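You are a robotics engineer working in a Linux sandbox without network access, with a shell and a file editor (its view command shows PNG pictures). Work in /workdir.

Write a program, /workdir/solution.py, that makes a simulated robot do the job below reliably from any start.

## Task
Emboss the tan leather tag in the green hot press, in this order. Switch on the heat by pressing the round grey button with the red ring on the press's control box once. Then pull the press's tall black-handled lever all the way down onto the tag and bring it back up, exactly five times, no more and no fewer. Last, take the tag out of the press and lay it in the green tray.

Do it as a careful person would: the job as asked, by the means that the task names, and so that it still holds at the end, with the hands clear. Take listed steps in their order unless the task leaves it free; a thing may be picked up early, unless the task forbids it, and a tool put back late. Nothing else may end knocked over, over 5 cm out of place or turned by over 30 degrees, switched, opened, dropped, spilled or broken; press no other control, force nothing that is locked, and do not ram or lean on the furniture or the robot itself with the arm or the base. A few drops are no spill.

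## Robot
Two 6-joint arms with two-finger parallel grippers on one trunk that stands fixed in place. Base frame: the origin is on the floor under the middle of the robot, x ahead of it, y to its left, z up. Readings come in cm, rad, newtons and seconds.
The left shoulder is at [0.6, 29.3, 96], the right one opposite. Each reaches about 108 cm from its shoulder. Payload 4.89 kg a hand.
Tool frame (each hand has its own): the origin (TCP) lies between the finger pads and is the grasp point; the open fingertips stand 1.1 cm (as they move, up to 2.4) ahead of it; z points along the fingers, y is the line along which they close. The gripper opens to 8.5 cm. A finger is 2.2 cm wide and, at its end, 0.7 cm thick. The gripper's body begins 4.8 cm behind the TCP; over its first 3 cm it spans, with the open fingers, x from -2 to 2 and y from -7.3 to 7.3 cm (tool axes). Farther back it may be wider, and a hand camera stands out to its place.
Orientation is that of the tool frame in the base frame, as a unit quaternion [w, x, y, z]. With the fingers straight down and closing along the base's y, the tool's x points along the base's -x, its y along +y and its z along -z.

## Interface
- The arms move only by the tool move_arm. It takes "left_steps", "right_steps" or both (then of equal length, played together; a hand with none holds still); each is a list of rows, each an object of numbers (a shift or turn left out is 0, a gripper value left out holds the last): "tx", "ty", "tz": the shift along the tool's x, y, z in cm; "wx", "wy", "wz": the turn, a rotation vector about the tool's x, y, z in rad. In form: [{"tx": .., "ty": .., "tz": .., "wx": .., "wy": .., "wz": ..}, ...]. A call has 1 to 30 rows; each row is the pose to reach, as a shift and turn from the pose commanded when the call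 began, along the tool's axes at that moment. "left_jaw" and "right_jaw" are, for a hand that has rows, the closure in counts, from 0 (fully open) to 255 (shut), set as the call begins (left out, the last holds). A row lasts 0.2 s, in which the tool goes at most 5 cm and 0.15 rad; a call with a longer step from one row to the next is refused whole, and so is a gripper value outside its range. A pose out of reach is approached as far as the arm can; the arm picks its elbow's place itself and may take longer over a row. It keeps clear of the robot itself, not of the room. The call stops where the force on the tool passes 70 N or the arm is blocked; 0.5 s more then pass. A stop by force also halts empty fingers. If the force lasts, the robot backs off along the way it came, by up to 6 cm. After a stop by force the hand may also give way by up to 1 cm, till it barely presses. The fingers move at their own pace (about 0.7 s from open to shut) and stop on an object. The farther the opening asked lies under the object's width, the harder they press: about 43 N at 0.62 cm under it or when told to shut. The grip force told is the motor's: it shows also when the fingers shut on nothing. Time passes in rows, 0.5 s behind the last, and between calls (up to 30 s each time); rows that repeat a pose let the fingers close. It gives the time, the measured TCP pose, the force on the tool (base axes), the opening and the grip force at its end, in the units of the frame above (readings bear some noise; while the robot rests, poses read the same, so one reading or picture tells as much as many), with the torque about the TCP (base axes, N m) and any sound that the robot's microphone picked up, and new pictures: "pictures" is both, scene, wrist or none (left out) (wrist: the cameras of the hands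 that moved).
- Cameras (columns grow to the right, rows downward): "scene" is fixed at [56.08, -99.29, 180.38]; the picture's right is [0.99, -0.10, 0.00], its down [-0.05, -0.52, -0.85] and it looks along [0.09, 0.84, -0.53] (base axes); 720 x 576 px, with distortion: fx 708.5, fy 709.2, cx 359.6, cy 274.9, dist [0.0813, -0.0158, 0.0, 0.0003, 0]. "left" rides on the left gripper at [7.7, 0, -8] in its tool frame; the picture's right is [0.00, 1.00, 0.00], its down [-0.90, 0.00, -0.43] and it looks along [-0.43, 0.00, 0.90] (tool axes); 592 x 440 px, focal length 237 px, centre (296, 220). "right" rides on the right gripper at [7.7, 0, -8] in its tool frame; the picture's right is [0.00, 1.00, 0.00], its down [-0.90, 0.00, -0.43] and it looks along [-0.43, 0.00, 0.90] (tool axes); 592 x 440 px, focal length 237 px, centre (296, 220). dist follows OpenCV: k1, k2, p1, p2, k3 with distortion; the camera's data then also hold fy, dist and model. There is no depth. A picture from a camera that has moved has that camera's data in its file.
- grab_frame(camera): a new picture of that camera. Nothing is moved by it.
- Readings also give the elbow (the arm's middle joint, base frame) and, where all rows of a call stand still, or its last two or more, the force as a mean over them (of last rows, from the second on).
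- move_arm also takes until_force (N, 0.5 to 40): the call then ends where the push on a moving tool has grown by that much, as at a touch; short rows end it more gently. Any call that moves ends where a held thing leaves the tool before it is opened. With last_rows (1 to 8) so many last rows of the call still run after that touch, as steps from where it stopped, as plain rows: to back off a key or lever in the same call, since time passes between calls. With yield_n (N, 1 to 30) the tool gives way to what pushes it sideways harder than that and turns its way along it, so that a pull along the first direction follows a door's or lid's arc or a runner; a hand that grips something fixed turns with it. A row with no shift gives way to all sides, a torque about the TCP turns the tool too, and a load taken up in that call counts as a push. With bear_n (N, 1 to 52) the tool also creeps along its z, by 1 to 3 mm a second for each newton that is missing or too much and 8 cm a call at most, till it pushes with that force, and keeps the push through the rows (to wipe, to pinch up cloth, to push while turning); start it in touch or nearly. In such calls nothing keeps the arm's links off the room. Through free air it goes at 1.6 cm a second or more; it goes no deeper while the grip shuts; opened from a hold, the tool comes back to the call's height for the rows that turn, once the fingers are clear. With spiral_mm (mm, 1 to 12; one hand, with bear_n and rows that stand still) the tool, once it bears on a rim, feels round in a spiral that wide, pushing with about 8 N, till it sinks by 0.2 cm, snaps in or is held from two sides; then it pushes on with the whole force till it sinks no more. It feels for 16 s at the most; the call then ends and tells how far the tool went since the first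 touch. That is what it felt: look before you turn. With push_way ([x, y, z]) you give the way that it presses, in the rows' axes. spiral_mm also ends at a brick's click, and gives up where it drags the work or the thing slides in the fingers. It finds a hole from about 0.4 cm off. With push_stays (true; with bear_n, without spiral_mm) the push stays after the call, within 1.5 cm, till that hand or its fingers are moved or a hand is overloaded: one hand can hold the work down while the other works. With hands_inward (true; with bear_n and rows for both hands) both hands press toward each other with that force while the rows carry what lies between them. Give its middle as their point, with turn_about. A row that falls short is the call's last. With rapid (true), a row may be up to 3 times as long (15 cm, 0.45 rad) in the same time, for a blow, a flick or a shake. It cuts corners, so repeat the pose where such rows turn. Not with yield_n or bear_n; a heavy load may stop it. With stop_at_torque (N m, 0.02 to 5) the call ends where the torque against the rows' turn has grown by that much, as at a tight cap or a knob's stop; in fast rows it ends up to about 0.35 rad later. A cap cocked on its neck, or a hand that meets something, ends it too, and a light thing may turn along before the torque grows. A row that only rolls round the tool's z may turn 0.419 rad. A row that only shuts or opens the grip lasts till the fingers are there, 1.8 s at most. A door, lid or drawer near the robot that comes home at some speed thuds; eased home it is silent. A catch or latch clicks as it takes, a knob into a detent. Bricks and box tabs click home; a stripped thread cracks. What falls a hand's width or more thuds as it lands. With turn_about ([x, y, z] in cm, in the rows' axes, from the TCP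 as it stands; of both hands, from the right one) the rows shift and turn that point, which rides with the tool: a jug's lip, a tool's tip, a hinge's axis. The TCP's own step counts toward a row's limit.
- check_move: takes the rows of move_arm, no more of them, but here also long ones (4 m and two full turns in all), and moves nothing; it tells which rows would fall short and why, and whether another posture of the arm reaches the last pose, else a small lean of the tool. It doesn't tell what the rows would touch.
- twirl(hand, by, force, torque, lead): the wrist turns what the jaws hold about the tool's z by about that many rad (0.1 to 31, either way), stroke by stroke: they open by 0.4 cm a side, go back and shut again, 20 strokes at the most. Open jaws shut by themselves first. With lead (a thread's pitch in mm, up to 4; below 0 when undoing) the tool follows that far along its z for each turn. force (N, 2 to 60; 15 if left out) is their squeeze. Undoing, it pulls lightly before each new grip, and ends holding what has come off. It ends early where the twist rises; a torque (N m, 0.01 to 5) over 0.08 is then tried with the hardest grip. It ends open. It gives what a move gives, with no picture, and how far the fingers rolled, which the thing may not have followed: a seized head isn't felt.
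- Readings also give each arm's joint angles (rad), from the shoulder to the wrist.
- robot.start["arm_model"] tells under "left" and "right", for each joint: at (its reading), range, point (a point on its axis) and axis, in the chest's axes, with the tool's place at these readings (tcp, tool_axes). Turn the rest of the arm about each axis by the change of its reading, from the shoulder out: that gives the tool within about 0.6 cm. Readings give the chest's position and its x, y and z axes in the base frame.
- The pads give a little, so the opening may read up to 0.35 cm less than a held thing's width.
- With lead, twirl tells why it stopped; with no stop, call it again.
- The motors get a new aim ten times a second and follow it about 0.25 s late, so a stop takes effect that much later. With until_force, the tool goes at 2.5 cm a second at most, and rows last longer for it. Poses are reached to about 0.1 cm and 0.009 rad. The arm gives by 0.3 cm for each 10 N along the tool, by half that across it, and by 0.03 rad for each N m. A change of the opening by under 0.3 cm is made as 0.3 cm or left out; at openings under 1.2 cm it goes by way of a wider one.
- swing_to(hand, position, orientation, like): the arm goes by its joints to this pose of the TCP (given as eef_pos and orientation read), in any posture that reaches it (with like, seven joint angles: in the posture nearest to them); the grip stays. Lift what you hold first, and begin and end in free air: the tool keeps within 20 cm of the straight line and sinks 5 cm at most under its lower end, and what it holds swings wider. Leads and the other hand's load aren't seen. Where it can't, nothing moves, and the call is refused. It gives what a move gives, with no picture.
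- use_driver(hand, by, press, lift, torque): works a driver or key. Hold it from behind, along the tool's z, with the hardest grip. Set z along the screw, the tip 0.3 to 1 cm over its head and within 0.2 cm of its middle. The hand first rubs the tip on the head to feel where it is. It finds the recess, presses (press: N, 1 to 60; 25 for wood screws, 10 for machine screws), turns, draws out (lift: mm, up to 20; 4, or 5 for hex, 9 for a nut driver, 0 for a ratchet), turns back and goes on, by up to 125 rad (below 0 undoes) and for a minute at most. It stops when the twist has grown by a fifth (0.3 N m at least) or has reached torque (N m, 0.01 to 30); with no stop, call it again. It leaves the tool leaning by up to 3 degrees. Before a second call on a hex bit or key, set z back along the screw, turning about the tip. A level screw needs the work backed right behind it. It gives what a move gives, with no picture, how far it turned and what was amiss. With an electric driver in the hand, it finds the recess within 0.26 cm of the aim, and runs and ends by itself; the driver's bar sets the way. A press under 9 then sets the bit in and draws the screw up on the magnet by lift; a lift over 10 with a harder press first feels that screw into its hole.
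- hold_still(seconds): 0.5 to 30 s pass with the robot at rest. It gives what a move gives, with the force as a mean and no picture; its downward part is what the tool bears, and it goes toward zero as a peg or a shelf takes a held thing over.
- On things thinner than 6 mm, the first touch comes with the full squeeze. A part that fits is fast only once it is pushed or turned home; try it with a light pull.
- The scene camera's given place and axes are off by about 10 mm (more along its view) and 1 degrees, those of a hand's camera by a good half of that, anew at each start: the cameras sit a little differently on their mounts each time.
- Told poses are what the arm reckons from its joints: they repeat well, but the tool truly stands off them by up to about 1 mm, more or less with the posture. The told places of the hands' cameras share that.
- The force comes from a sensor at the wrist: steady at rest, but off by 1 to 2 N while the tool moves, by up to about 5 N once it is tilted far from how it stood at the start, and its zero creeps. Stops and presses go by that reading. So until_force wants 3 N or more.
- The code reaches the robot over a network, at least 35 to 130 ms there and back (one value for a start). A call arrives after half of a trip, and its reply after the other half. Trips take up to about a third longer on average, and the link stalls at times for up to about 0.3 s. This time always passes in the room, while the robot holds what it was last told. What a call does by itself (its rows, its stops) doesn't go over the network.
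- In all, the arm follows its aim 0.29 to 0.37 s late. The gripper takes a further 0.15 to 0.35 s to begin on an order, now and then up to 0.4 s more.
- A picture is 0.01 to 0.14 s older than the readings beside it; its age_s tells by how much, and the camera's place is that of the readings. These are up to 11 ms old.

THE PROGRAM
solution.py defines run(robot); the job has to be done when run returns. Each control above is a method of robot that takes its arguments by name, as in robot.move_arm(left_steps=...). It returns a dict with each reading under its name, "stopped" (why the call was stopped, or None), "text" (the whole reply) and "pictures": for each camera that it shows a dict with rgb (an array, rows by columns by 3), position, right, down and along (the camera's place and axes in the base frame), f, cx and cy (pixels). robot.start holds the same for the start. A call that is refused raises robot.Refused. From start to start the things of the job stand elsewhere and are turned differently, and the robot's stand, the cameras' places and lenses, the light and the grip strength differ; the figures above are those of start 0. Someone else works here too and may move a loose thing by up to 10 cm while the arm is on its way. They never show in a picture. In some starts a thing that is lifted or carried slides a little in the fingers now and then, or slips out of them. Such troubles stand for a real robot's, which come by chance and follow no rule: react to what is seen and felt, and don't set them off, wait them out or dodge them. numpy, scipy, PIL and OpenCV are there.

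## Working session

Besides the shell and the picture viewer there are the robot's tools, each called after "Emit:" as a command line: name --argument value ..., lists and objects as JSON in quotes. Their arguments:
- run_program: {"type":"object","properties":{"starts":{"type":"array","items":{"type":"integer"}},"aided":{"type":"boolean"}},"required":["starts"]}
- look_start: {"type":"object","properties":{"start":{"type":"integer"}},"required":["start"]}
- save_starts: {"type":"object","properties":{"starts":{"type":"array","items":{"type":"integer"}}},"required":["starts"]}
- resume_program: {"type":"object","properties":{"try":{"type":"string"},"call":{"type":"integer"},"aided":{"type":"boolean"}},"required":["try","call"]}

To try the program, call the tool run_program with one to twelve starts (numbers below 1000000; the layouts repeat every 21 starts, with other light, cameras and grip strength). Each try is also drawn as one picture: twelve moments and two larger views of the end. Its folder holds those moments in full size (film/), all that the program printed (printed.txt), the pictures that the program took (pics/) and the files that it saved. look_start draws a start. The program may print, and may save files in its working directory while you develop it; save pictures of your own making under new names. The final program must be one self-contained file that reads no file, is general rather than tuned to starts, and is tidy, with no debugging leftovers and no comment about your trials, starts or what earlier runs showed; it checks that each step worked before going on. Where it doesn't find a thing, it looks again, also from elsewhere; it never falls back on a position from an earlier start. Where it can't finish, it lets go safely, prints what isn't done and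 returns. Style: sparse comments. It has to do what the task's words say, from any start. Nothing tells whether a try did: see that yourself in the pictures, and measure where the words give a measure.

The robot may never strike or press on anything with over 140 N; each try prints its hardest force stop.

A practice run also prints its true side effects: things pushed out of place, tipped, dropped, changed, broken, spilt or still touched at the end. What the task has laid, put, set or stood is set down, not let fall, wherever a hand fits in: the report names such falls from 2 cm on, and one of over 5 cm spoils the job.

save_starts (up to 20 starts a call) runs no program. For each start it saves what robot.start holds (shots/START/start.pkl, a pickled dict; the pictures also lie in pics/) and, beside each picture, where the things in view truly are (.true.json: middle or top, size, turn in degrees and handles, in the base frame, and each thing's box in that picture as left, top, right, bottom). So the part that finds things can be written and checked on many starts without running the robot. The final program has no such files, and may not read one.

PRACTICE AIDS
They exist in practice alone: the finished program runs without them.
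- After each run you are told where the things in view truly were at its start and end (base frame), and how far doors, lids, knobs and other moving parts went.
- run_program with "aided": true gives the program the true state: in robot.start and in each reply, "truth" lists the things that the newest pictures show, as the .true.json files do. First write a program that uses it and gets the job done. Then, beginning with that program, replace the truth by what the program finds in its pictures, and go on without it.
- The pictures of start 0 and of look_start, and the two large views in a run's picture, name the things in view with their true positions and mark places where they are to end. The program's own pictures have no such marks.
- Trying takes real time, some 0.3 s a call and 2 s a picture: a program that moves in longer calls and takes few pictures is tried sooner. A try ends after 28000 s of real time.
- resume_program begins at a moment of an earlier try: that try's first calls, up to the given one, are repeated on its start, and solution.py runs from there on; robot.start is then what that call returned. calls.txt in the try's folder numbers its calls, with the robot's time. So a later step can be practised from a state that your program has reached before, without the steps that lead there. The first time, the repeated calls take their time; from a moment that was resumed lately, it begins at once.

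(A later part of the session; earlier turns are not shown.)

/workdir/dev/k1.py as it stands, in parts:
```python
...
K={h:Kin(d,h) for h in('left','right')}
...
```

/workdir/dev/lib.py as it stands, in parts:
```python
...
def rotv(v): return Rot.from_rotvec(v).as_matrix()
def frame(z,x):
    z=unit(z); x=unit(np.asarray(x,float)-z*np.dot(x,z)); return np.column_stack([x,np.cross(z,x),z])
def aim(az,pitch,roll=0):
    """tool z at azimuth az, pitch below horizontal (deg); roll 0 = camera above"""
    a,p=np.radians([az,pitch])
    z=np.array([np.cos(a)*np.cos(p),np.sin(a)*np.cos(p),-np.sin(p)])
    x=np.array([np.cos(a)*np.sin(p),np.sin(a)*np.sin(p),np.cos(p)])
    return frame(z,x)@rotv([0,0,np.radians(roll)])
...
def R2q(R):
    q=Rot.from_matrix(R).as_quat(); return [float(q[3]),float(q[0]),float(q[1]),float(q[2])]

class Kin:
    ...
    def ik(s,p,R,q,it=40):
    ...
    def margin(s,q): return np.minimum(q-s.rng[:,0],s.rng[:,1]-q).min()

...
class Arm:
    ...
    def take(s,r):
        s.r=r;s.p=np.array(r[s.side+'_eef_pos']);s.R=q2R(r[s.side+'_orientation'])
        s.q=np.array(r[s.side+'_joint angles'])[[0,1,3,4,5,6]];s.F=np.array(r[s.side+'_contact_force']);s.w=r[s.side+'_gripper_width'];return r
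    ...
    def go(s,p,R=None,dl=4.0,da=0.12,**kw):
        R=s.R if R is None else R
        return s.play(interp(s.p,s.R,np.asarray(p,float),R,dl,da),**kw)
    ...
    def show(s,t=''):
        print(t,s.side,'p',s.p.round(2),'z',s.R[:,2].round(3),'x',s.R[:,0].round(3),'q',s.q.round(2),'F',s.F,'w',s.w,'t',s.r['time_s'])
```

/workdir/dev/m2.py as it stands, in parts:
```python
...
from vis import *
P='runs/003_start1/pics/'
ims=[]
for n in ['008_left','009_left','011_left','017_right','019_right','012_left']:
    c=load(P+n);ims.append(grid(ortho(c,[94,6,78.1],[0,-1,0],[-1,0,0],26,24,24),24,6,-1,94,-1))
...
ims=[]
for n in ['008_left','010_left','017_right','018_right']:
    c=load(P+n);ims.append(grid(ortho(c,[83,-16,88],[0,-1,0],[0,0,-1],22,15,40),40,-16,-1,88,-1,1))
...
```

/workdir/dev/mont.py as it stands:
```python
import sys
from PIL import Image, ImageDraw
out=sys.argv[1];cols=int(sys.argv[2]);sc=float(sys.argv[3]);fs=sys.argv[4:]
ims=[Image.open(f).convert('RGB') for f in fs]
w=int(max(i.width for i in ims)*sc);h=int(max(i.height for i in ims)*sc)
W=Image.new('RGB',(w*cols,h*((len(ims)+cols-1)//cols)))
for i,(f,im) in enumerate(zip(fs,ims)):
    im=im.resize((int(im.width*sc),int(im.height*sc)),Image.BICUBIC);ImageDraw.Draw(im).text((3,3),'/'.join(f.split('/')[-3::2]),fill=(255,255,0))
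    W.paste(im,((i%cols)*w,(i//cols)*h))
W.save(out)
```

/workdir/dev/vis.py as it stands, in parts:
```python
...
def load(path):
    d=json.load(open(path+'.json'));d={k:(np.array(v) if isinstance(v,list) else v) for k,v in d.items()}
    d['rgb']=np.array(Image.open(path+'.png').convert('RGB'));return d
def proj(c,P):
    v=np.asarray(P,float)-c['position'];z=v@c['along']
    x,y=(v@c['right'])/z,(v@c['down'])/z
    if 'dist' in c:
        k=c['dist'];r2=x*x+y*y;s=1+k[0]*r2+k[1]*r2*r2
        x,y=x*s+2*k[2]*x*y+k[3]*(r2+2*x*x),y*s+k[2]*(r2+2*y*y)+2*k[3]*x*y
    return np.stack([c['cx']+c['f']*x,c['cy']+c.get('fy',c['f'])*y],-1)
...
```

```bash
cd /workdir; cat >> dev/lib.py <<'E'
np.set_printoptions(suppress=True,linewidth=200)
def swing(A,p,R,seed):
    q,sv=A.kin.ik(np.array(p,float),R,seed,100)
    like=[float(v) for v in np.insert(q,2,0)]
    try:
        r=A.take(A.robot.swing_to(hand=A.side,position=[float(v) for v in p],orientation=R2q(R),like=like))
    except A.robot.Refused as e:
        print('refused',e)
    A.show()
def tr(r,name):
    for t in r.get('truth',[]):
        if name in t['name']: return t
def brief(r):
    print('   |',' | '.join(l for l in r['text'].split('\n') if not l.startswith(('left_','right_','chest','time_s','truth'))), {k:v for k,v in r.items() if not k.startswith(('left_','right_','chest','time_s','truth','text','pictures'))})
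E
cat > dev/k3.py <<'E'
import sys;sys.path.insert(0,'dev')
from k1 import *
def lever(piv,ang,r,az,el):
    a=np.radians(ang-13);u=np.array([-np.sin(a),0,np.cos(a)]);n=np.array([np.cos(a),0,np.sin(a)])
    t=ang/90;z=aim(az[0]+(az[1]-az[0])*t,-(el[0]+(el[1]-el[0])*t))[:,2]
    R=frame(z,u)
    return np.array(piv)+r*u,R,round(np.degrees(np.arcsin(z@u))),round(abs(R[:,1]@n),2)
if __name__=='__main__':
 for h,sg in(('right',1),):
  for piv in ([86,-7,104.5],[86,3,104.5],[89,5,104.5]):
   for az,el in (((45,65),(12,5)),((50,70),(15,10)),((40,70),(12,15)),((50,65),(20,20))):
      k=K[h];q=np.array([0.2,0.8,0.6,0,-1,0.2]);qs=[];svs=[];ps=[];tt=[]
      for ang in range(0,91,15):
        p,R,psi,t=lever(piv,ang,22,az,el)
        q,sv=k.ik(p,R,q,100)
        if q is None:break
        qs.append(q);svs.append(sv);ps.append(psi);tt.append(float(t))
      if q is None: print(h,piv,az,el,'fail',len(qs));continue
      print(h,piv,az,el,'sv',np.round(svs,1),'mar',round(min(k.margin(q) for q in qs),2),qs[0].round(2),qs[-1].round(2),ps,tt)
E
python3 dev/k3.py
```

```text
right [86, -7, 104.5] (45, 65) (12, 5) sv [ 9.   9.8 10.   9.7  9.1  8.3  7.3] mar 0.78 [ 0.07  0.7   0.81  0.22 -0.87  0.35] [-0.01  0.29  1.8   0.73 -0.44 -1.1 ] [21, 10, -1, -10, -17, -21, -23] [0.74, 0.74, 0.77, 0.82, 0.88, 0.94, 0.98]
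right [86, -7, 104.5] (50, 70) (15, 10) sv [9.  9.5 9.5 9.  8.2 7.2 6.2] mar 0.8 [ 0.05  0.71  0.83  0.35 -0.79  0.46] [-0.02  0.32  1.86  1.1  -0.37 -0.81] [23, 13, 4, -4, -11, -15, -17] [0.8, 0.8, 0.81, 0.85, 0.89, 0.93, 0.97]
right [86, -7, 104.5] (40, 70) (12, 15) sv [ 9.6 10.6 10.7 10.2  9.2  8.   6.8] mar 0.82 [ 0.09  0.68  0.85  0.21 -0.98  0.3 ] [-0.01  0.34  1.93  1.37 -0.43 -0.62] [22, 11, 2, -6, -11, -14, -15] [0.68, 0.7, 0.75, 0.8, 0.86, 0.9, 0.94]
right [86, -7, 104.5] (50, 65) (20, 20) sv [10.1 10.8 10.8 10.4  9.9  9.3  8.7] mar 0.88 [ 0.06  0.7   0.92  0.54 -0.82  0.54] [ 0.02  0.35  1.98  1.45 -0.57 -0.58] [28, 19, 10, 1, -6, -13, -18] [0.82, 0.79, 0.78, 0.79, 0.82, 0.85, 0.9]
right [86, 3, 104.5] (45, 65) (12, 5) sv [ 7.3  9.4 10.4 10.8 10.8 10.4  9.7] mar 0.55 [ 0.21  0.83  0.59  0.1  -1.01  0.31] [ 0.19  0.38  1.68  0.63 -0.63 -1.17] [21, 10, -1, -10, -17, -21, -23] [0.74, 0.74, 0.77, 0.82, 0.88, 0.94, 0.98]
right [86, 3, 104.5] (50, 70) (15, 10) sv [ 7.6  9.5 10.3 10.4 10.1  9.5  8.8] mar 0.58 [ 0.19  0.84  0.61  0.21 -0.92  0.4 ] [ 0.18  0.41  1.71  0.88 -0.55 -0.98] [23, 13, 4, -4, -11, -15, -17] [0.8, 0.8, 0.81, 0.85, 0.89, 0.93, 0.97]
right [86, 3, 104.5] (40, 70) (12, 15) sv [ 7.9 10.2 11.2 11.4 11.  10.2  9.2] mar 0.59 [ 0.23  0.81  0.63  0.1  -1.12  0.26] [ 0.18  0.42  1.77  1.11 -0.59 -0.84] [22, 11, 2, -6, -11, -14, -15] [0.68, 0.7, 0.75, 0.8, 0.86, 0.9, 0.94]
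right [86, 3, 104.5] (50, 65) (20, 20) sv [ 9.  10.8 11.6 11.8 11.7 11.3 10.9] mar 0.68 [ 0.2   0.82  0.72  0.4  -0.94  0.47] [ 0.21  0.43  1.83  1.23 -0.73 -0.77] [28, 19, 10, 1, -6, -13, -18] [0.82, 0.79, 0.78, 0.79, 0.82, 0.85, 0.9]
right [89, 5, 104.5] (45, 65) (12, 5) sv [ 2.1  7.6  9.6 10.5 10.7 10.5  9.9] mar 0.11 [ 0.23  1.06  0.15 -0.12 -1.03  0.3 ] [ 0.22  0.46  1.56  0.59 -0.66 -1.17] [21, 10, -1, -10, -17, -21, -23] [0.74, 0.74, 0.77, 0.82, 0.88, 0.94, 0.98]
right [89, 5, 104.5] (50, 70) (15, 10) sv [ 3.1  7.9  9.6 10.2 10.2  9.8  9.1] mar 0.19 [ 0.21  1.04  0.23  0.03 -0.93  0.39] [ 0.2   0.48  1.59  0.83 -0.57 -1.  ] [23, 13, 4, -4, -11, -15, -17] [0.8, 0.8, 0.81, 0.85, 0.89, 0.93, 0.97]
right [89, 5, 104.5] (40, 70) (12, 15) sv [ 3.6  8.5 10.5 11.2 11.1 10.5  9.6] mar 0.23 [ 0.25  1.    0.26 -0.07 -1.13  0.26] [ 0.21  0.49  1.65  1.04 -0.61 -0.86] [22, 11, 2, -6, -11, -14, -15] [0.68, 0.7, 0.75, 0.8, 0.86, 0.9, 0.94]
right [89, 5, 104.5] (50, 65) (20, 20) sv [ 5.8  9.6 11.2 11.8 11.9 11.6 11.3] mar 0.39 [ 0.21  0.97  0.42  0.26 -0.96  0.46] [ 0.24  0.5   1.72  1.17 -0.75 -0.79] [28, 19, 10, 1, -6, -13, -18] [0.82, 0.79, 0.78, 0.79, 0.82, 0.85, 0.9]
```

```bash
cd /workdir; cat > dev/e2.py <<'E'
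def lever(piv,ang,r,az=(50,65),el=(20,20)):
    a=np.radians(ang-13);u=np.array([-np.sin(a),0,np.cos(a)]);n=np.array([np.cos(a),0,np.sin(a)])
    t=ang/90;z=aim(az[0]+(az[1]-az[0])*t,-(el[0]+(el[1]-el[0])*t))[:,2]
    return np.array(piv)+r*u,frame(z,u)
def run(robot):
    L=Arm(robot,'left');A=Arm(robot,'right')
    piv=np.array(tr(robot.start,'lever')['pivot']);b=piv+[-3.1,-19.5,-25.5]
    swing(A,[55,-35,115],aim(0,35),[0.1,0.3,1.6,0.2,-1.6,0])
    swing(L,[55,30,115],aim(-30,15),[0.1,0.3,1.6,0.2,-1.6,0])
    R=aim(0,30);tip=R@[1.1,0,2.4]
    A.go(b-tip+[-10,0,5],R,jaw=255,pictures='wrist')
    A.go(b-tip+[-1.5,0,0],R);A.go(b-tip+[-1.5,0,0],R,pictures='wrist');A.show();brief(A.r)
    for x in np.arange(-0.3,0.61,0.1):
        A.go(b-tip+[x,0,0],R);A.show(f'{x:.1f}');brief(A.r)
        if A.F[0]<-12:break
    robot.grab_frame(camera='right')
    A.go(b-tip+[-3,0,0],R,pictures='wrist');A.show();brief(A.r)
    A.go(b-tip+[-10,0,5],R,pictures='wrist');A.show();print(tr(A.r,'switch'))
    robot.hold_still(seconds=5);robot.grab_frame(camera='right')
    A.go([62,-25,105],aim(10,20),jaw=0)
    p,R=lever(piv,0,22)
    A.go(p-18*R[:,2]+[-3,0,0],R,pictures='both');A.show()
    A.go(p-8*R[:,2],R,pictures='wrist');A.show()
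    A.go(p,R,dl=2,pictures='wrist');A.show()
    for j in (140,150,160,170,180):
        A.go(p,R,jaw=j);A.go(p,R);A.show(j);print(A.r['right_finger_force'])
    A.go(p,R,jaw=140,pictures='both')
    for ang in list(range(5,85,5))+list(np.arange(82,99,1.)):
        A.go(*lever(piv,ang,22),pictures='wrist' if ang%15==0 else 'none');A.show(ang);brief(A.r);print(tr(A.r,'lever'))
        if np.linalg.norm(A.F)>50 or A.r['stopped']:break
    robot.grab_frame(camera='scene');r=robot.grab_frame(camera='left');print(r.get('truth'))
    for ang in list(range(85,5,-10))+[2,0,-1,-2,-3,-4,-5]:
        A.go(*lever(piv,ang,22),pictures='wrist' if ang%15==0 else 'none');A.show(ang);brief(A.r);print(tr(A.r,'lever'))
        if ang<10 and (np.linalg.norm(A.F)>20 or A.r['stopped']):break
    A.go(p,R,jaw=0)
    A.go(p-12*R[:,2],R,pictures='both');print(tr(A.r,'lever'))
    robot.hold_still(seconds=5);r=robot.grab_frame(camera='left');print(r.get('truth'))
E
cat dev/lib.py dev/e2.py > solution.py
```

```text
(no output)
```

Emit:
run_program --starts '[1]' --aided true

```text
start 1: the program ran to its end; ended at 92 s after 79 calls; force stops 0; side effects: none; picture: runs/004_start1/film.png
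truly, at the start (base frame, cm): heat switch of the press middle [83.0, -21.5, 79.0], slid to -0.0 (shut 0.0, open 0.2); press lever middle [88.8, -2.0, 116.6], turned to -0.0 degrees (shut 0.0, open 90.0); tan leather tag middle [83.3, -5.5, 78.3], turned -158.0 degrees; tray for finished tags top [74.7, 25.0, 74.8], turned -108.0 degrees
truly, at the end (base frame, cm): press lever middle [88.8, -2.0, 116.6], turned to -0.0 degrees (shut 0.0, open 90.0); tan leather tag middle [83.3, -5.5, 78.3], turned -158.0 degrees; tray for finished tags top [74.7, 25.0, 74.8], turned -108.0 degrees; heated die middle [82.0, -7.0, 91.3], slid to 0.0 (shut 0.0, open 6.9); tray for finished tags middle [74.7, 25.0, 75.7], turned -108.0 degrees
truly, parts that move: heat switch of the press slides from 0 (shut) to 2 (open) mm: -0 at the start, -0 to 1.2 on the way, -0 at the end; press lever turns from 0 (shut) to 90 (open) degrees: -0 at the start, -0 to 86.3 on the way, -0 at the end; temperature dial of the press turns from 0 (shut) to 270 (open) degrees: 0 at the start, 0 to 0 on the way, 0 at the end; heated die slides from 0 (shut) to 69 (open) mm: -0 at the start, -0 to 66.1 on the way, 0 at the end
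: -0.0, 'shut_open': [0.0, 90.0]}
-2 right p [ 91.6   -1.99 125.75] z [0.606 0.719 0.341] x [-0.04  -0.4    0.916] q [ 0.13  0.77  0.8   0.46 -0.88  0.53] F [-0.8  4.9  6.7] w 3.86 t 81.9
   | right joints allow a turn about the tool's z of: [2.443, -3.491] {'stopped': None, "right joints allow a turn about the tool's z of": [2.443, -3.491]}
{'name': 'press lever', 'centre': [88.8, -2.0, 116.6], 'handles': [[91.3, -2.0, 127.4]], 'moves': 'turns', 'axis': [0.0, -1.0, 0.0], 'pivot': [86.0, -2.0, 104.5], 'now': -0.0, 'shut_open': [0.0, 90.0]}
-3 right p [ 91.81  -1.83 125.76] z [0.61  0.715 0.342] x [-0.034 -0.407  0.913] q [ 0.13  0.78  0.79  0.45 -0.89  0.54] F [-7.6  7.6  7.4] w 4.02 t 82.8
   | right joints allow a turn about the tool's z of: [2.443, -3.491] {'stopped': None, "right joints allow a turn about the tool's z of": [2.443, -3.491]}
{'name': 'press lever', 'centre': [88.8, -2.0, 116.6], 'handles': [[91.3, -2.0, 127.4]], 'moves': 'turns', 'axis': [0.0, -1.0, 0.0], 'pivot': [86.0, -2.0, 104.5], 'now': -0.0, 'shut_open': [0.0, 90.0]}
-4 right p [ 91.94  -1.79 125.72] z [0.605 0.716 0.348] x [-0.026 -0.419  0.907] q [ 0.13  0.79  0.78  0.46 -0.89  0.56] F [-20.7   9.4  10.3] w 4.21 t 83.8
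   | right joints allow a turn about the tool's z of: [2.443, -3.491] {'stopped': None, "right joints allow a turn about the tool's z of": [2.443, -3.491]}
{'name': 'press lever', 'centre': [88.8, -2.0, 116.6], 'handles': [[91.3, -2.0, 127.4]], 'moves': 'turns', 'axis': [0.0, -1.0, 0.0], 'pivot': [86.0, -2.0, 104.5], 'now': -0.0, 'shut_open': [0.0, 90.0]}
{'name': 'press lever', 'centre': [88.8, -2.0, 116.6], 'handles': [[91.3, -2.0, 127.4]], 'moves': 'turns', 'axis': [0.0, -1.0, 0.0], 'pivot': [86.0, -2.0, 104.5], 'now': -0.0, 'shut_open': [0.0, 90.0]}
[{'name': 'press lever', 'centre': [88.8, -2.0, 116.6], 'handles': [[91.3, -2.0, 127.4]], 'moves': 'turns', 'axis': [0.0, -1.0, 0.0], 'pivot': [86.0, -2.0, 104.5], 'now': -0.0, 'shut_open': [0.0, 90.0]}, {'name': 'tan leather tag', 'centre': [83.3, -5.5, 78.3], 'size': [7.6, 4.4, 0.3], 'yaw': -158.0, 'tilt': 0, 'foot_top_z': [78.1, 78.4]}, {'name': 'tray for finished tags', 'top': [74.7, 25.0, 74.8], 'size': [16.4, 16.4], 'yaw': -108.0}, {'name': 'heated die', 'centre': [82.0, -7.0, 91.3], 'moves': 'slides', 'axis': [0.0, 0.0, -1.0], 'now': 0.0, 'shut_open': [0.0, 6.9]}, {'name': 'tray for finished tags', 'centre': [74.7, 25.0, 75.7], 'size': [18.0, 18.0, 2.5], 'yaw': -108.0, 'tilt': 0, 'foot_top_z': [74.5, 77.0]}]
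```

```bash
cd /workdir; cat > dev/pr.sh <<'E'
sed -E "s/right joints allow a turn about the tool's z of: \[[^]]*\]//; s/, \"(right|left) joints allow a turn about the tool's z of\": \[[^]]*\]//; s/\{'stopped': None\}//; s/\{'name': 'press lever'.*'now': ([-0-9.]*), 'shut_open': \[0.0, 90.0\]\}$/   lever \1/; s/ z \[.* F / F /" $1 | grep -v '^ *| *$'
E
bash dev/pr.sh runs/004_start1/printed.txt | cut -c1-260 | paste -sd' ' | sed -E 's/ +/ /g; s/ ([-0-9.]* (right|left) p)/\n\1/g'; ls runs/004_start1/pics/*.png | xargs -n1 basename | paste -sd' '
```

```text
 right p [ 54.97 -34.98 114.98] F [1.2 2.7 1.6] w 8.5 t
4.1 left p [ 55.04 30. 115.09] F [ 3.6 0.4 -1.5] w 8.5 t
7.4 right p [ 78.74 -21.55 79.27] F [0.8 3.2 1.7] w 0.0 t 12.1
-0.3 right p [ 79.94 -21.46 79.18] F [0.1 2.7 1.8] w 0.0 t 12.9
-0.2 right p [ 80.11 -21.61 79.3 ] F [0.4 3. 1.7] w 0.0 t 13.7
-0.1 right p [ 80.2 -21.38 79.15] F [0.4 2.9 1.5] w 0.0 t 14.5
0.0 right p [ 80.21 -21.55 79.29] F [0.8 1.9 1.2] w 0.0 t 15.3
0.1 right p [ 80.32 -21.56 79.31] F [-0.3 2. 2.3] w 0.0 t 16.2 | | heard: click {'stopped': None, 'heard': 'click'}
0.2 right p [ 80.42 -21.43 79.24] F [-3. 2. 3.2] w 0.0 t 17.0
0.3 right p [ 80.42 -21.43 79.25] F [-7.5 3.5 3. ] w 0.0 t 17.8
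0.4 right p [ 80.43 -21.42 79.25] F [-13.7 3.3 5.7] w 0.0 t
18.6 right p [ 77.76 -21.66 79.15] F [0.4 2.6 1.4] w 0.0 t
19.5 right p [ 70.2 -21.47 84.24] F [1. 2.6 1.2] w 0.0 t 20.8 {'name': 'heat switch of the press', 'centre': [83.0, -21.5, 79.0], 'handles': [[82.9, -21.5, 79.0]], 'moves': 'slides', 'axis': [1.0, 0.0, 0.0], 'now': -0.0, 'shut_open': [0.0, 0.2]} right p [ 77.04 -14.87 119.79] F [1. 3.6 5.1] w 8.5 t
30.9 right p [ 86.12 -7.79 123.22] F [0.8 3. 4.3] w 8.5 t
32.5 right p [ 90.95 -1.97 125.86] F [1.4 3.3 4.7] w 8.5 t 34.1
140 right p [ 91.03 -2.06 125.84] F [0.3 3.2 4.9] w 3.86 t 36.4 0.0
150 right p [ 90.93 -2. 125.96] F [0.8 3.5 4.4] w 3.47 t 38.6 0.1
160 right p [ 90.94 -2.01 125.84] F [1.1 3.5 5.3] w 3.2 t 40.9 0.0
170 right p [ 90.97 -2. 125.95] F [1. 2.9 4.3] w 2.89 t 43.1 0.1
180 right p [ 90.94 -1.98 125.96] F [0.4 3.3 4.7] w 2.65 t 45.3 18.9
5 right p [ 89.06 -2.07 126.29] F [4. 2.4 4.6] w 3.86 t 47.5 lever 3.0
10 right p [ 87.23 -2.12 126.46] F [4.7 0.3 3.8] w 3.86 t 48.4 lever 7.6
15 right p [ 85.19 -2.08 126.51] F [ 5.8 -2.1 4.5] w 3.94 t 49.2 lever 12.9
20 right p [ 83.37 -2.01 126.35] F [ 4.3 -2.4 5.5] w 3.94 t 50.0 lever 17.8
25 right p [ 81.41 -2. 126.06] F [ 4.5 -3.3 5.5] w 3.94 t 50.9 lever 23.0
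30 right p [ 79.55 -2.05 125.57] F [ 4.6 -2. 6.4] w 3.94 t 51.7 lever 27.9
35 right p [ 77.75 -2.04 124.9 ] F [ 4. -1.8 5.7] w 3.94 t 52.5 lever 32.9
40 right p [ 75.97 -2.03 124.12] F [ 5.1 -4. 5.9] w 3.98 t 53.3 lever 38.0
45 right p [ 74.4 -2.02 123.23] F [ 5. -3.2 8. ] w 3.94 t 54.1 lever 42.8
50 right p [ 72.69 -2. 122.06] F [ 4.1 -4.1 7.3] w 3.98 t 55.0 lever 48.2
55 right p [ 71.33 -1.97 120.9 ] F [ 3.6 -3.2 8.1] w 3.94 t 55.8 lever 53.0
60 right p [ 69.88 -2.05 119.47] F [ 4.9 -2.4 7.8] w 3.94 t 56.6 lever 58.1
65 right p [ 68.64 -2. 118.06] F [ 3.4 -4.5 9.7] w 3.98 t 57.5 lever 63.0
70 right p [ 67.56 -1.98 116.56] F [ 4. -4.1 9. ] w 3.98 t 58.3 lever 68.0
75 right p [ 66.53 -2.03 114.86] F [ 2.4 -3.1 10.6] w 3.98 t 59.1 lever 73.1
80 right p [ 65.71 -2.01 113.03] F [ 1.8 -4.1 9.9] w 3.98 t 59.9 lever 78.3
82.0 right p [ 65.48 -2. 112.36] F [ 3.1 -3.9 10.8] w 3.98 t 60.8 lever 80.2
83.0 right p [ 65.36 -2.04 112.08] F [ 4.6 -3.8 10.4] w 3.98 t 61.6 lever 81.0
84.0 right p [ 65.19 -1.96 111.65] F [ 2. -3.6 11.6] w 3.98 t 62.5 lever 82.3
85.0 right p [ 65.06 -2. 111.32] F [ 1.3 -3.8 10.6] w 3.98 t 63.3 lever 83.2
86.0 right p [ 64.94 -1.97 110.97] F [ 2. -3.5 11.3] w 3.98 t 64.2 lever 84.2
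87.0 right p [ 64.82 -1.99 110.58] F [ 1.7 -3. 10.3] w 3.98 t 65.1 lever 85.2
88.0 right p [ 64.76 -2.02 110.19] F [ 0. -3.3 13.3] w 3.98 t 65.9 | | heard: thud {'stopped': None, 'heard': 'thud'} lever 86.1
89.0 right p [ 64.77 -1.96 110.17] F [ 4.3 -2.1 20. ] w 4.06 t 66.7 lever 86.2
90.0 right p [ 64.79 -1.9 110.05] F [11.4 -1.2 35.1] w 4.29 t 68.1 lever 86.2
91.0 right p [ 64.76 -2.12 109.86] F [17.5 -1.2 53.7] w 4.45 t 69.7 lever 86.3 [{'name': 'heat switch of the press', 'centre': [83.0, -21.5, 79.0], 'handles': [[82.9, -21.5, 79.0]], 'moves': 'slides', 'axis': [1.0, 0.0, 0.0], 'now': -0.0, 'shut_open': [0.0, 0.2]}, {'name': 'press lever', 'centre': [74.1, -2.0, 108.1], 'handles': [[63.5,
85 right p [ 64.59 -2.13 110.04] F [ 3.6 -5. 23.1] w 4.13 t 70.7 lever 86.2
75 right p [ 66.62 -1.85 114.18] F [ 3.5 -1.9 9.8] w 3.98 t 71.7 lever 74.8
65 right p [ 68.73 -1.85 117.97] F [4.8 0.4 7.4] w 3.94 t 72.7 lever 63.5
55 right p [ 71.3 -2.22 120.79] F [ 4.4 -4.2 8. ] w 3.98 t 74.3 lever 52.7
45 right p [ 74.34 -1.86 123.05] F [ 5.3 -2.2 4.8] w 3.94 t 75.3 lever 43.4
35 right p [ 77.78 -1.83 124.9 ] F [4.3 1.1 4.7] w 3.86 t 76.4 lever 33.4
25 right p [ 81.38 -2.01 126.05] F [4.7 2. 5. ] w 3.86 t 77.4 lever 23.1
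15 right p [ 85.18 -1.94 126.41] F [2.9 2.3 4.1] w 3.86 t 78.4 lever 13.3
2 right p [ 90.16 -2.01 126.06] F [3.3 2.6 4. ] w 3.86 t 79.4 lever 0.1
0 right p [ 90.94 -1.93 126.03] F [0.7 2.9 5. ] w 3.82 t 80.3 lever -0.0
-1 right p [ 91.38 -2. 125.88] F [0.6 3.3 4.6] w 3.82 t 81.1 lever -0.0
-2 right p [ 91.6 -1.99 125.75] F [-0.8 4.9 6.7] w 3.86 t 81.9 lever -0.0
-3 right p [ 91.81 -1.83 125.76] F [-7.6 7.6 7.4] w 4.02 t 82.8 lever -0.0
-4 right p [ 91.94 -1.79 125.72] F [-20.7 9.4 10.3] w 4.21 t 83.8 lever -0.0 lever -0.0 [{'name': 'press lever', 'centre': [88.8, -2.0, 116.6], 'handles': [[91.3, -2.0, 127.4]], 'moves': 'turns', 'axis': [0.0, -1.0, 0.0], 'pivot': [86.0, -2.0, 104.5], 'now': -0.0, 'shut_open': [0.0, 90.0]}, {'name': 'tan leather tag', 'centre': [83.3, -5.5, 78.3]
000_left.png 000_right.png 000_scene.png 004_right.png 006_right.png 017_right.png 018_right.png 019_right.png 022_right.png 024_right.png 024_scene.png 025_right.png 026_right.png 039_right.png 039_scene.png 042_right.png 045_right.png 049_right.png 052_right.png 056_right.png 067_right.png 070_scene.png 071_left.png 073_right.png 076_right.png 080_right.png 082_right.png 089_right.png 089_scene.png 092_left.png
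```

View /workdir/runs/004_start1/film.png

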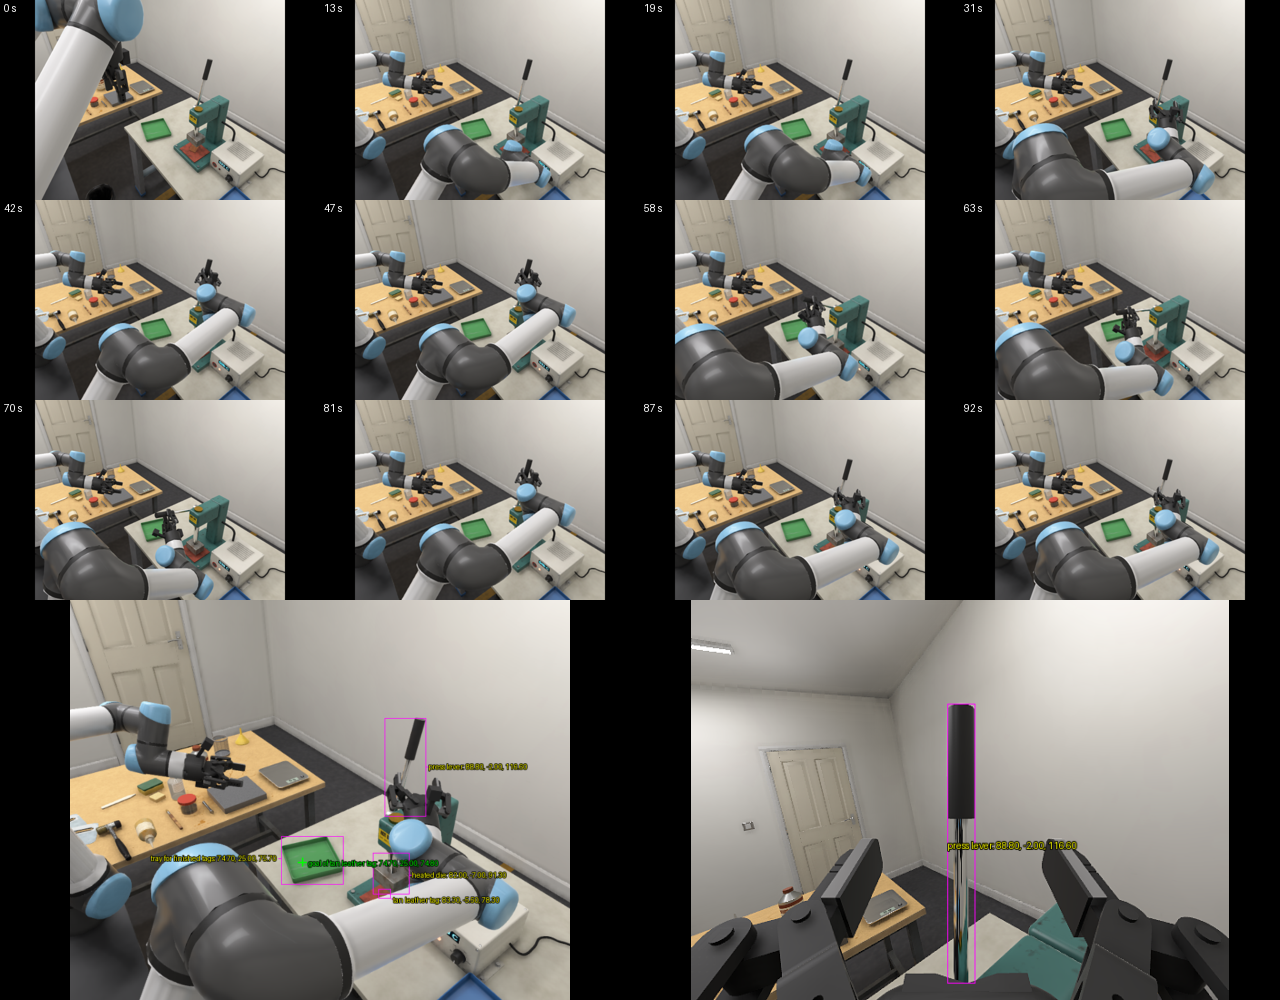

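```bash
cd /workdir; P=runs/004_start1/pics; python3 dev/mont.py dev/a.png 3 1.0 $P/00[46]_right.png $P/01[789]_right.png $P/022_right.png $P/067_right.png $P/071_left.png $P/092_left.png
```

```text
(no output)
```

View /workdir/dev/a.png

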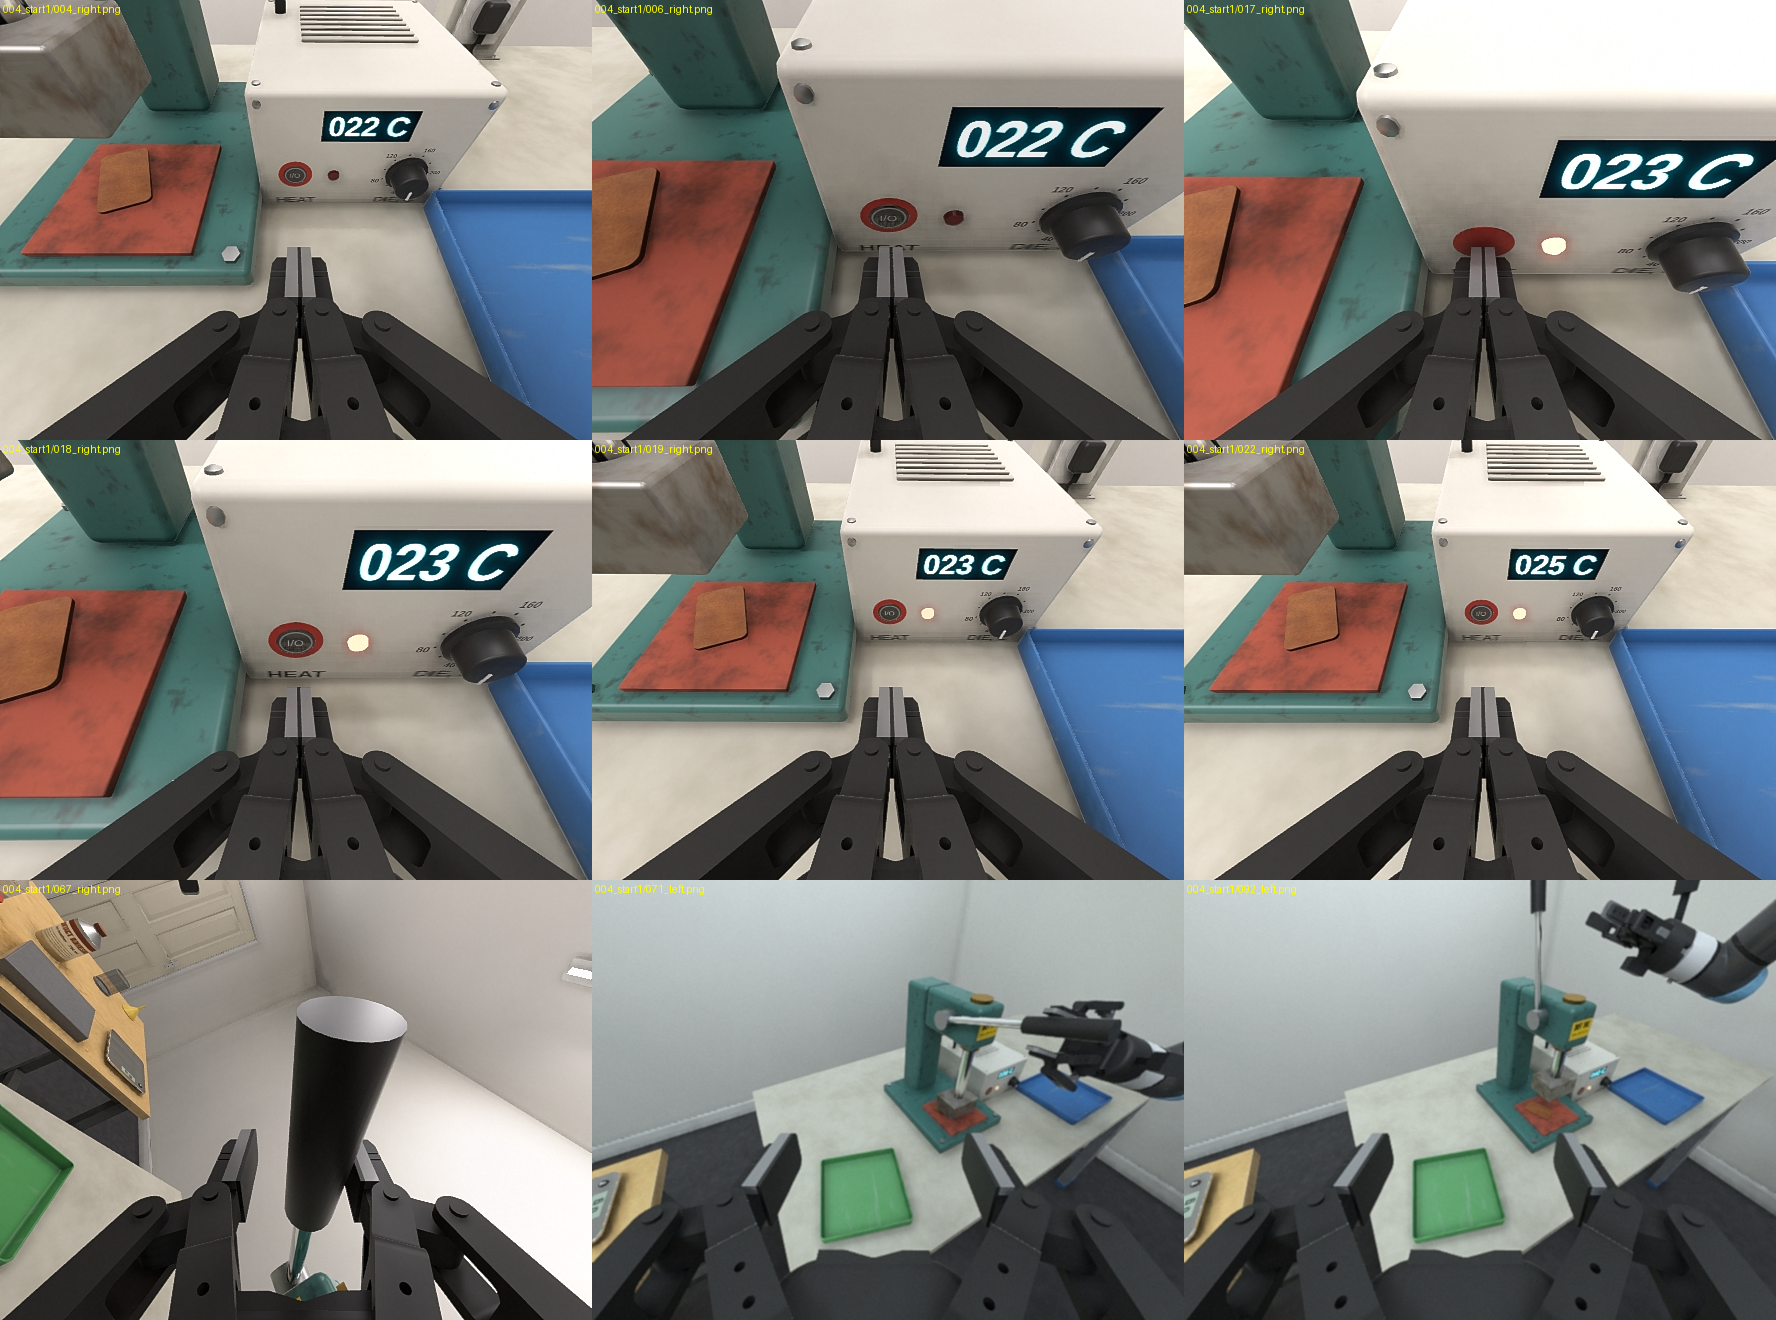

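```bash
cd /workdir; cat > dev/fit.py <<'E'
import sys;sys.path.insert(0,'dev')
from vis import *
from lib import rotv
from scipy.optimize import least_squares
from scipy.ndimage import map_coordinates,gaussian_filter
M0=dict(pad=[-6.5,6.5,-6.5,6.5,-0.3],label=[-3.6,-2.6,2.6,24.3,28.3],ring=[1.0,-14.5,0.9,1.5],disp=[1.05,-23.3,-16.6,4.6,7.0])
CH=np.array([[1,-1,0],[1,0,-1],[-1,0,0]],float)
def model(M,eye):
    P=[];N=[];C=[];F=[]
    t=np.linspace(0.12,0.88,9)
    x0,x1,y0,y1,zb=M['pad']
    def edge(a,b,n,ch,f):
        a=np.array(a,float);b=np.array(b,float)
        for s in t:P.append(a+(b-a)*s);N.append((n,(b-a)/np.linalg.norm(b-a)));C.append(ch);F.append(f)
    for a,b,n in(((x0,y0),(x0,y1),(-1,0,0)),((x1,y0),(x1,y1),(1,0,0)),((x0,y0),(x1,y0),(0,-1,0)),((x0,y1),(x1,y1),(0,1,0))):
        z=zb if (eye-np.r_[a,0])@n>0 else 0
        edge(np.r_[a,z],np.r_[b,z],n,0,0)
    for k,ch,f in(('label',1,1),('disp',2,2)):
        x,y0,y1,z0,z1=M[k]
        for a,b,n in(((y0,z0),(y0,z1),(0,-1,0)),((y1,z0),(y1,z1),(0,1,0)),((y0,z0),(y1,z0),(0,0,-1)),((y0,z1),(y1,z1),(0,0,1))):
            edge(np.r_[x,a],np.r_[x,b],n,ch,f)
    x,y,z,r=M['ring']
    for a in np.arange(20)*np.pi/10:
        n=np.array([0,np.cos(a),np.sin(a)]);P.append(np.array([x,y,z])+r*n);N.append((n,(0,-n[2],n[1])));C.append(0);F.append(3)
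    N=np.array(N,float)
    return np.array(P),N[:,0],N[:,1],np.array(C),np.array(F)
def mounted(c,m):
    B=np.column_stack([c['right'],c['down'],c['along']]);B2=B@rotv(m[3:])
    return dict(c,position=c['position']+B@m[:3],right=B2[:,0],down=B2[:,1],along=B2[:,2])
def world(pose,P): return P@rotv([0,0,pose[3]]).T+pose[:3]
def measure(c,pose,M,wcm,wpx):
    eye=rotv([0,0,-pose[3]])@(c['position']-pose[:3])
    P,N,T,C,F=model(M,eye)
    uv=proj(c,world(pose,P));t=proj(c,world(pose,P+0.05*T))-uv;n=np.c_[t[:,1],-t[:,0]];n/=np.linalg.norm(n,axis=1)[:,None]
    d=(proj(c,world(pose,P+0.05*N))-uv);sg=(d*n).sum(1);n*=np.sign(sg)[:,None]
    depth=(world(pose,P)-c['position'])@c['along']
    w=wcm*c['f']/np.maximum(depth,5)+wpx
    s=np.arange(-40,40.1,0.25)
    out=[]
    im=gaussian_filter(c['rgb'].astype(np.float32),(0.7,0.7,0));H,W=im.shape[:2]
    chs=[im@k for k in CH]
    for i in range(len(P)):
        if depth[i]<5 or not(3<uv[i,0]<W-3 and 3<uv[i,1]<H-3) or abs(sg[i])/0.05<1.5:continue
        q=uv[i]+s[:,None]*n[i]
        v=map_coordinates(chs[C[i]],[q[:,1],q[:,0]],order=1,mode='nearest')
        g=np.zeros_like(v);g[4:-4]=v[:-8]-v[8:]
        g=np.where(np.abs(s)<=w[i],g,-1);k=g.argmax()
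        if g[k]<12 or abs(s[k])>w[i]-0.3:continue
        lo=k;hi=k
        while g[lo-1]>0.6*g[k]:lo-=1
        while g[hi+1]>0.6*g[k]:hi+=1
        ww=g[lo:hi+1]-0.6*g[k]
        out.append((i,*(uv[i]+(s[lo:hi+1]@ww/ww.sum())*n[i]),*n[i]))
    return eye,np.array(out).reshape(-1,5)
def pack(M): return np.concatenate([M[k] for k in M0])
def unpack(v):
    o={};i=0
    for k in M0:o[k]=v[i:i+len(M0[k])];i+=len(M0[k])
    return o
if __name__=='__main__':
    np.set_printoptions(suppress=True,linewidth=200,precision=3)
    P='runs/003_start1/pics/'
    names=['005_left','007_left','008_left','009_left','010_left','011_left','012_left','013_left','014_left','006_right','016_right','017_right','018_right','019_right']
    V=[(load(P+n),int('right' in n)) for n in names]
    pose=np.array([82,-7,78.1,0]);x=np.r_[np.zeros(12),pack(M0),0,0,0];x0=x.copy()
    def cam(x,c,h):
        c=mounted(c,x[6*h:6*h+6]);c['cx']=c['cx']+x[-1];c['cy']=c['cy']+x[-1];return c
    for wcm,wpx in((1.2,3),(0.8,2),(0.4,2),(0.2,1.5),(0.1,1.5)):
        obs=[measure(cam(x,c,h),pose,unpack(x[12:]),wcm,wpx) for c,h in V]
        def res(x):
            M=unpack(x[12:]);r=[]
            for (c,h),(eye,o) in zip(V,obs):
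                Pm=model(M,eye)[0][o[:,0].astype(int)]
                r.append(((proj(cam(x,c,h),world(pose,Pm))-o[:,1:3])*o[:,3:]).sum(1))
            return np.concatenate(r+[(x-x0)*0.3])
        s=least_squares(res,x,loss='cauchy',f_scale=0.7,max_nfev=15);x=s.x
        print(wcm,np.median(np.abs(s.fun)),len(s.fun),x[:6],x[6:12],x[-1],unpack(x[12:]))
    np.save('dev/x003.npy',x)
E
time python3 dev/fit.py
```

```text
1.2 0.40407290467825274 1307 [ 0.448  0.344 -0.844 -0.015 -0.006  0.001] [-0.183  0.414  0.254 -0.004  0.007  0.001] -0.07509602509816522 {'pad': array([-6.623,  6.464, -6.42 ,  6.524, -0.298]), 'label': array([-3.514, -2.868,  2.697, 23.993, 27.715]), 'ring': array([  0.871, -14.464,   0.899,   1.51 ]), 'disp': array([  0.859, -23.453, -16.493,   4.516,   7.047])}
0.8 0.25695021950999336 1345 [ 0.354  0.449 -0.742 -0.011 -0.005  0.002] [-0.139  0.487  0.345 -0.002  0.004  0.003] -0.7904729457571318 {'pad': array([-6.628,  6.327, -6.49 ,  6.443, -0.42 ]), 'label': array([-3.632, -2.835,  2.697, 23.956, 27.761]), 'ring': array([  0.794, -14.498,   0.83 ,   1.546]), 'disp': array([  0.756, -23.451, -16.537,   4.474,   7.   ])}
0.4 0.2307882756024098 1323 [ 0.349  0.44  -0.747 -0.011 -0.005  0.002] [-0.143  0.479  0.345 -0.002  0.005  0.003] -0.7309339577250983 {'pad': array([-6.624,  6.33 , -6.483,  6.45 , -0.42 ]), 'label': array([-3.625, -2.828,  2.706, 23.957, 27.762]), 'ring': array([  0.797, -14.492,   0.834,   1.546]), 'disp': array([  0.756, -23.442, -16.526,   4.474,   7.013])}
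0.2 0.2260935082124887 1322 [ 0.349  0.441 -0.744 -0.011 -0.005  0.001] [-0.152  0.476  0.348 -0.002  0.005  0.003] -0.7500410945992222 {'pad': array([-6.619,  6.329, -6.479,  6.453, -0.428]), 'label': array([-3.62 , -2.822,  2.712, 23.953, 27.758]), 'ring': array([  0.799, -14.485,   0.831,   1.546]), 'disp': array([  0.76 , -23.437, -16.519,   4.464,   7.01 ])}
0.1 0.22363455693367257 1315 [ 0.353  0.446 -0.742 -0.011 -0.005  0.001] [-0.151  0.479  0.351 -0.002  0.004  0.003] -0.7595593616390082 {'pad': array([-6.622,  6.322, -6.482,  6.447, -0.431]), 'label': array([-3.622, -2.825,  2.709, 23.95 , 27.754]), 'ring': array([  0.796, -14.487,   0.828,   1.546]), 'disp': array([  0.756, -23.438, -16.52 ,   4.461,   7.007])}
real	0m15.971s
user	0m19.003s
sys	0m0.248s
```

```bash
cd /workdir; cat > dev/m3.py <<'E'
import sys;sys.path.insert(0,'dev')
from fit import *
x=np.load('dev/x003.npy');P='runs/003_start1/pics/'
def cam(n):
    c=mounted(load(P+n),x[6:12] if 'right' in n else x[:6]);c['cx']+=-0.75;c['cy']+=-0.75;return c
pose=np.array([81.87,-7,78.05,0])
B=dict(base=[-8,20,-10.5,10.5,-3.6,-0.4],die=[-3,3,-3.5,3.5,6.9,10.9],ram=[-1.25,1.25,-1.25,1.25,10.9,22],head=[-3.5,12,-3.5,3.5,22,30.5],col=[12,19,-3.5,3.5,-0.4,30.5],box=[1,19,-28.5,-11,-3.6,8.9],knob=[-1.5,1,-26.4,-22.6,-0.7,3.1])
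ims=[]
for n in ['010_left','012_left','013_left','011_left','019_right','016_right']:
    c=cam(n);im=cv2.resize(c['rgb'],None,fx=1.5,fy=1.5,interpolation=cv2.INTER_CUBIC)
    for k,b in B.items():
        C=np.array([[b[i],b[2+j],b[4+l]] for i in(0,1) for j in(0,1) for l in(0,1)])
        W=world(pose,C);uv=(proj(c,W)+0.5)*1.5-0.5;z=(W-c['position'])@c['along']
        for i in range(8):
            for d in(1,2,4):
                if not i&d and z[i]>1 and z[i+d]>1:cv2.line(im,tuple((uv[i]*16).astype(int)),tuple((uv[i+d]*16).astype(int)),(255,0,255),1,cv2.LINE_AA,4)
    ims.append(im[:480])
Image.fromarray(np.vstack([np.hstack(ims[i:i+2]) for i in(0,2,4)])).save('dev/a.png')
E
python3 dev/m3.py
```

```text
(no output)
```

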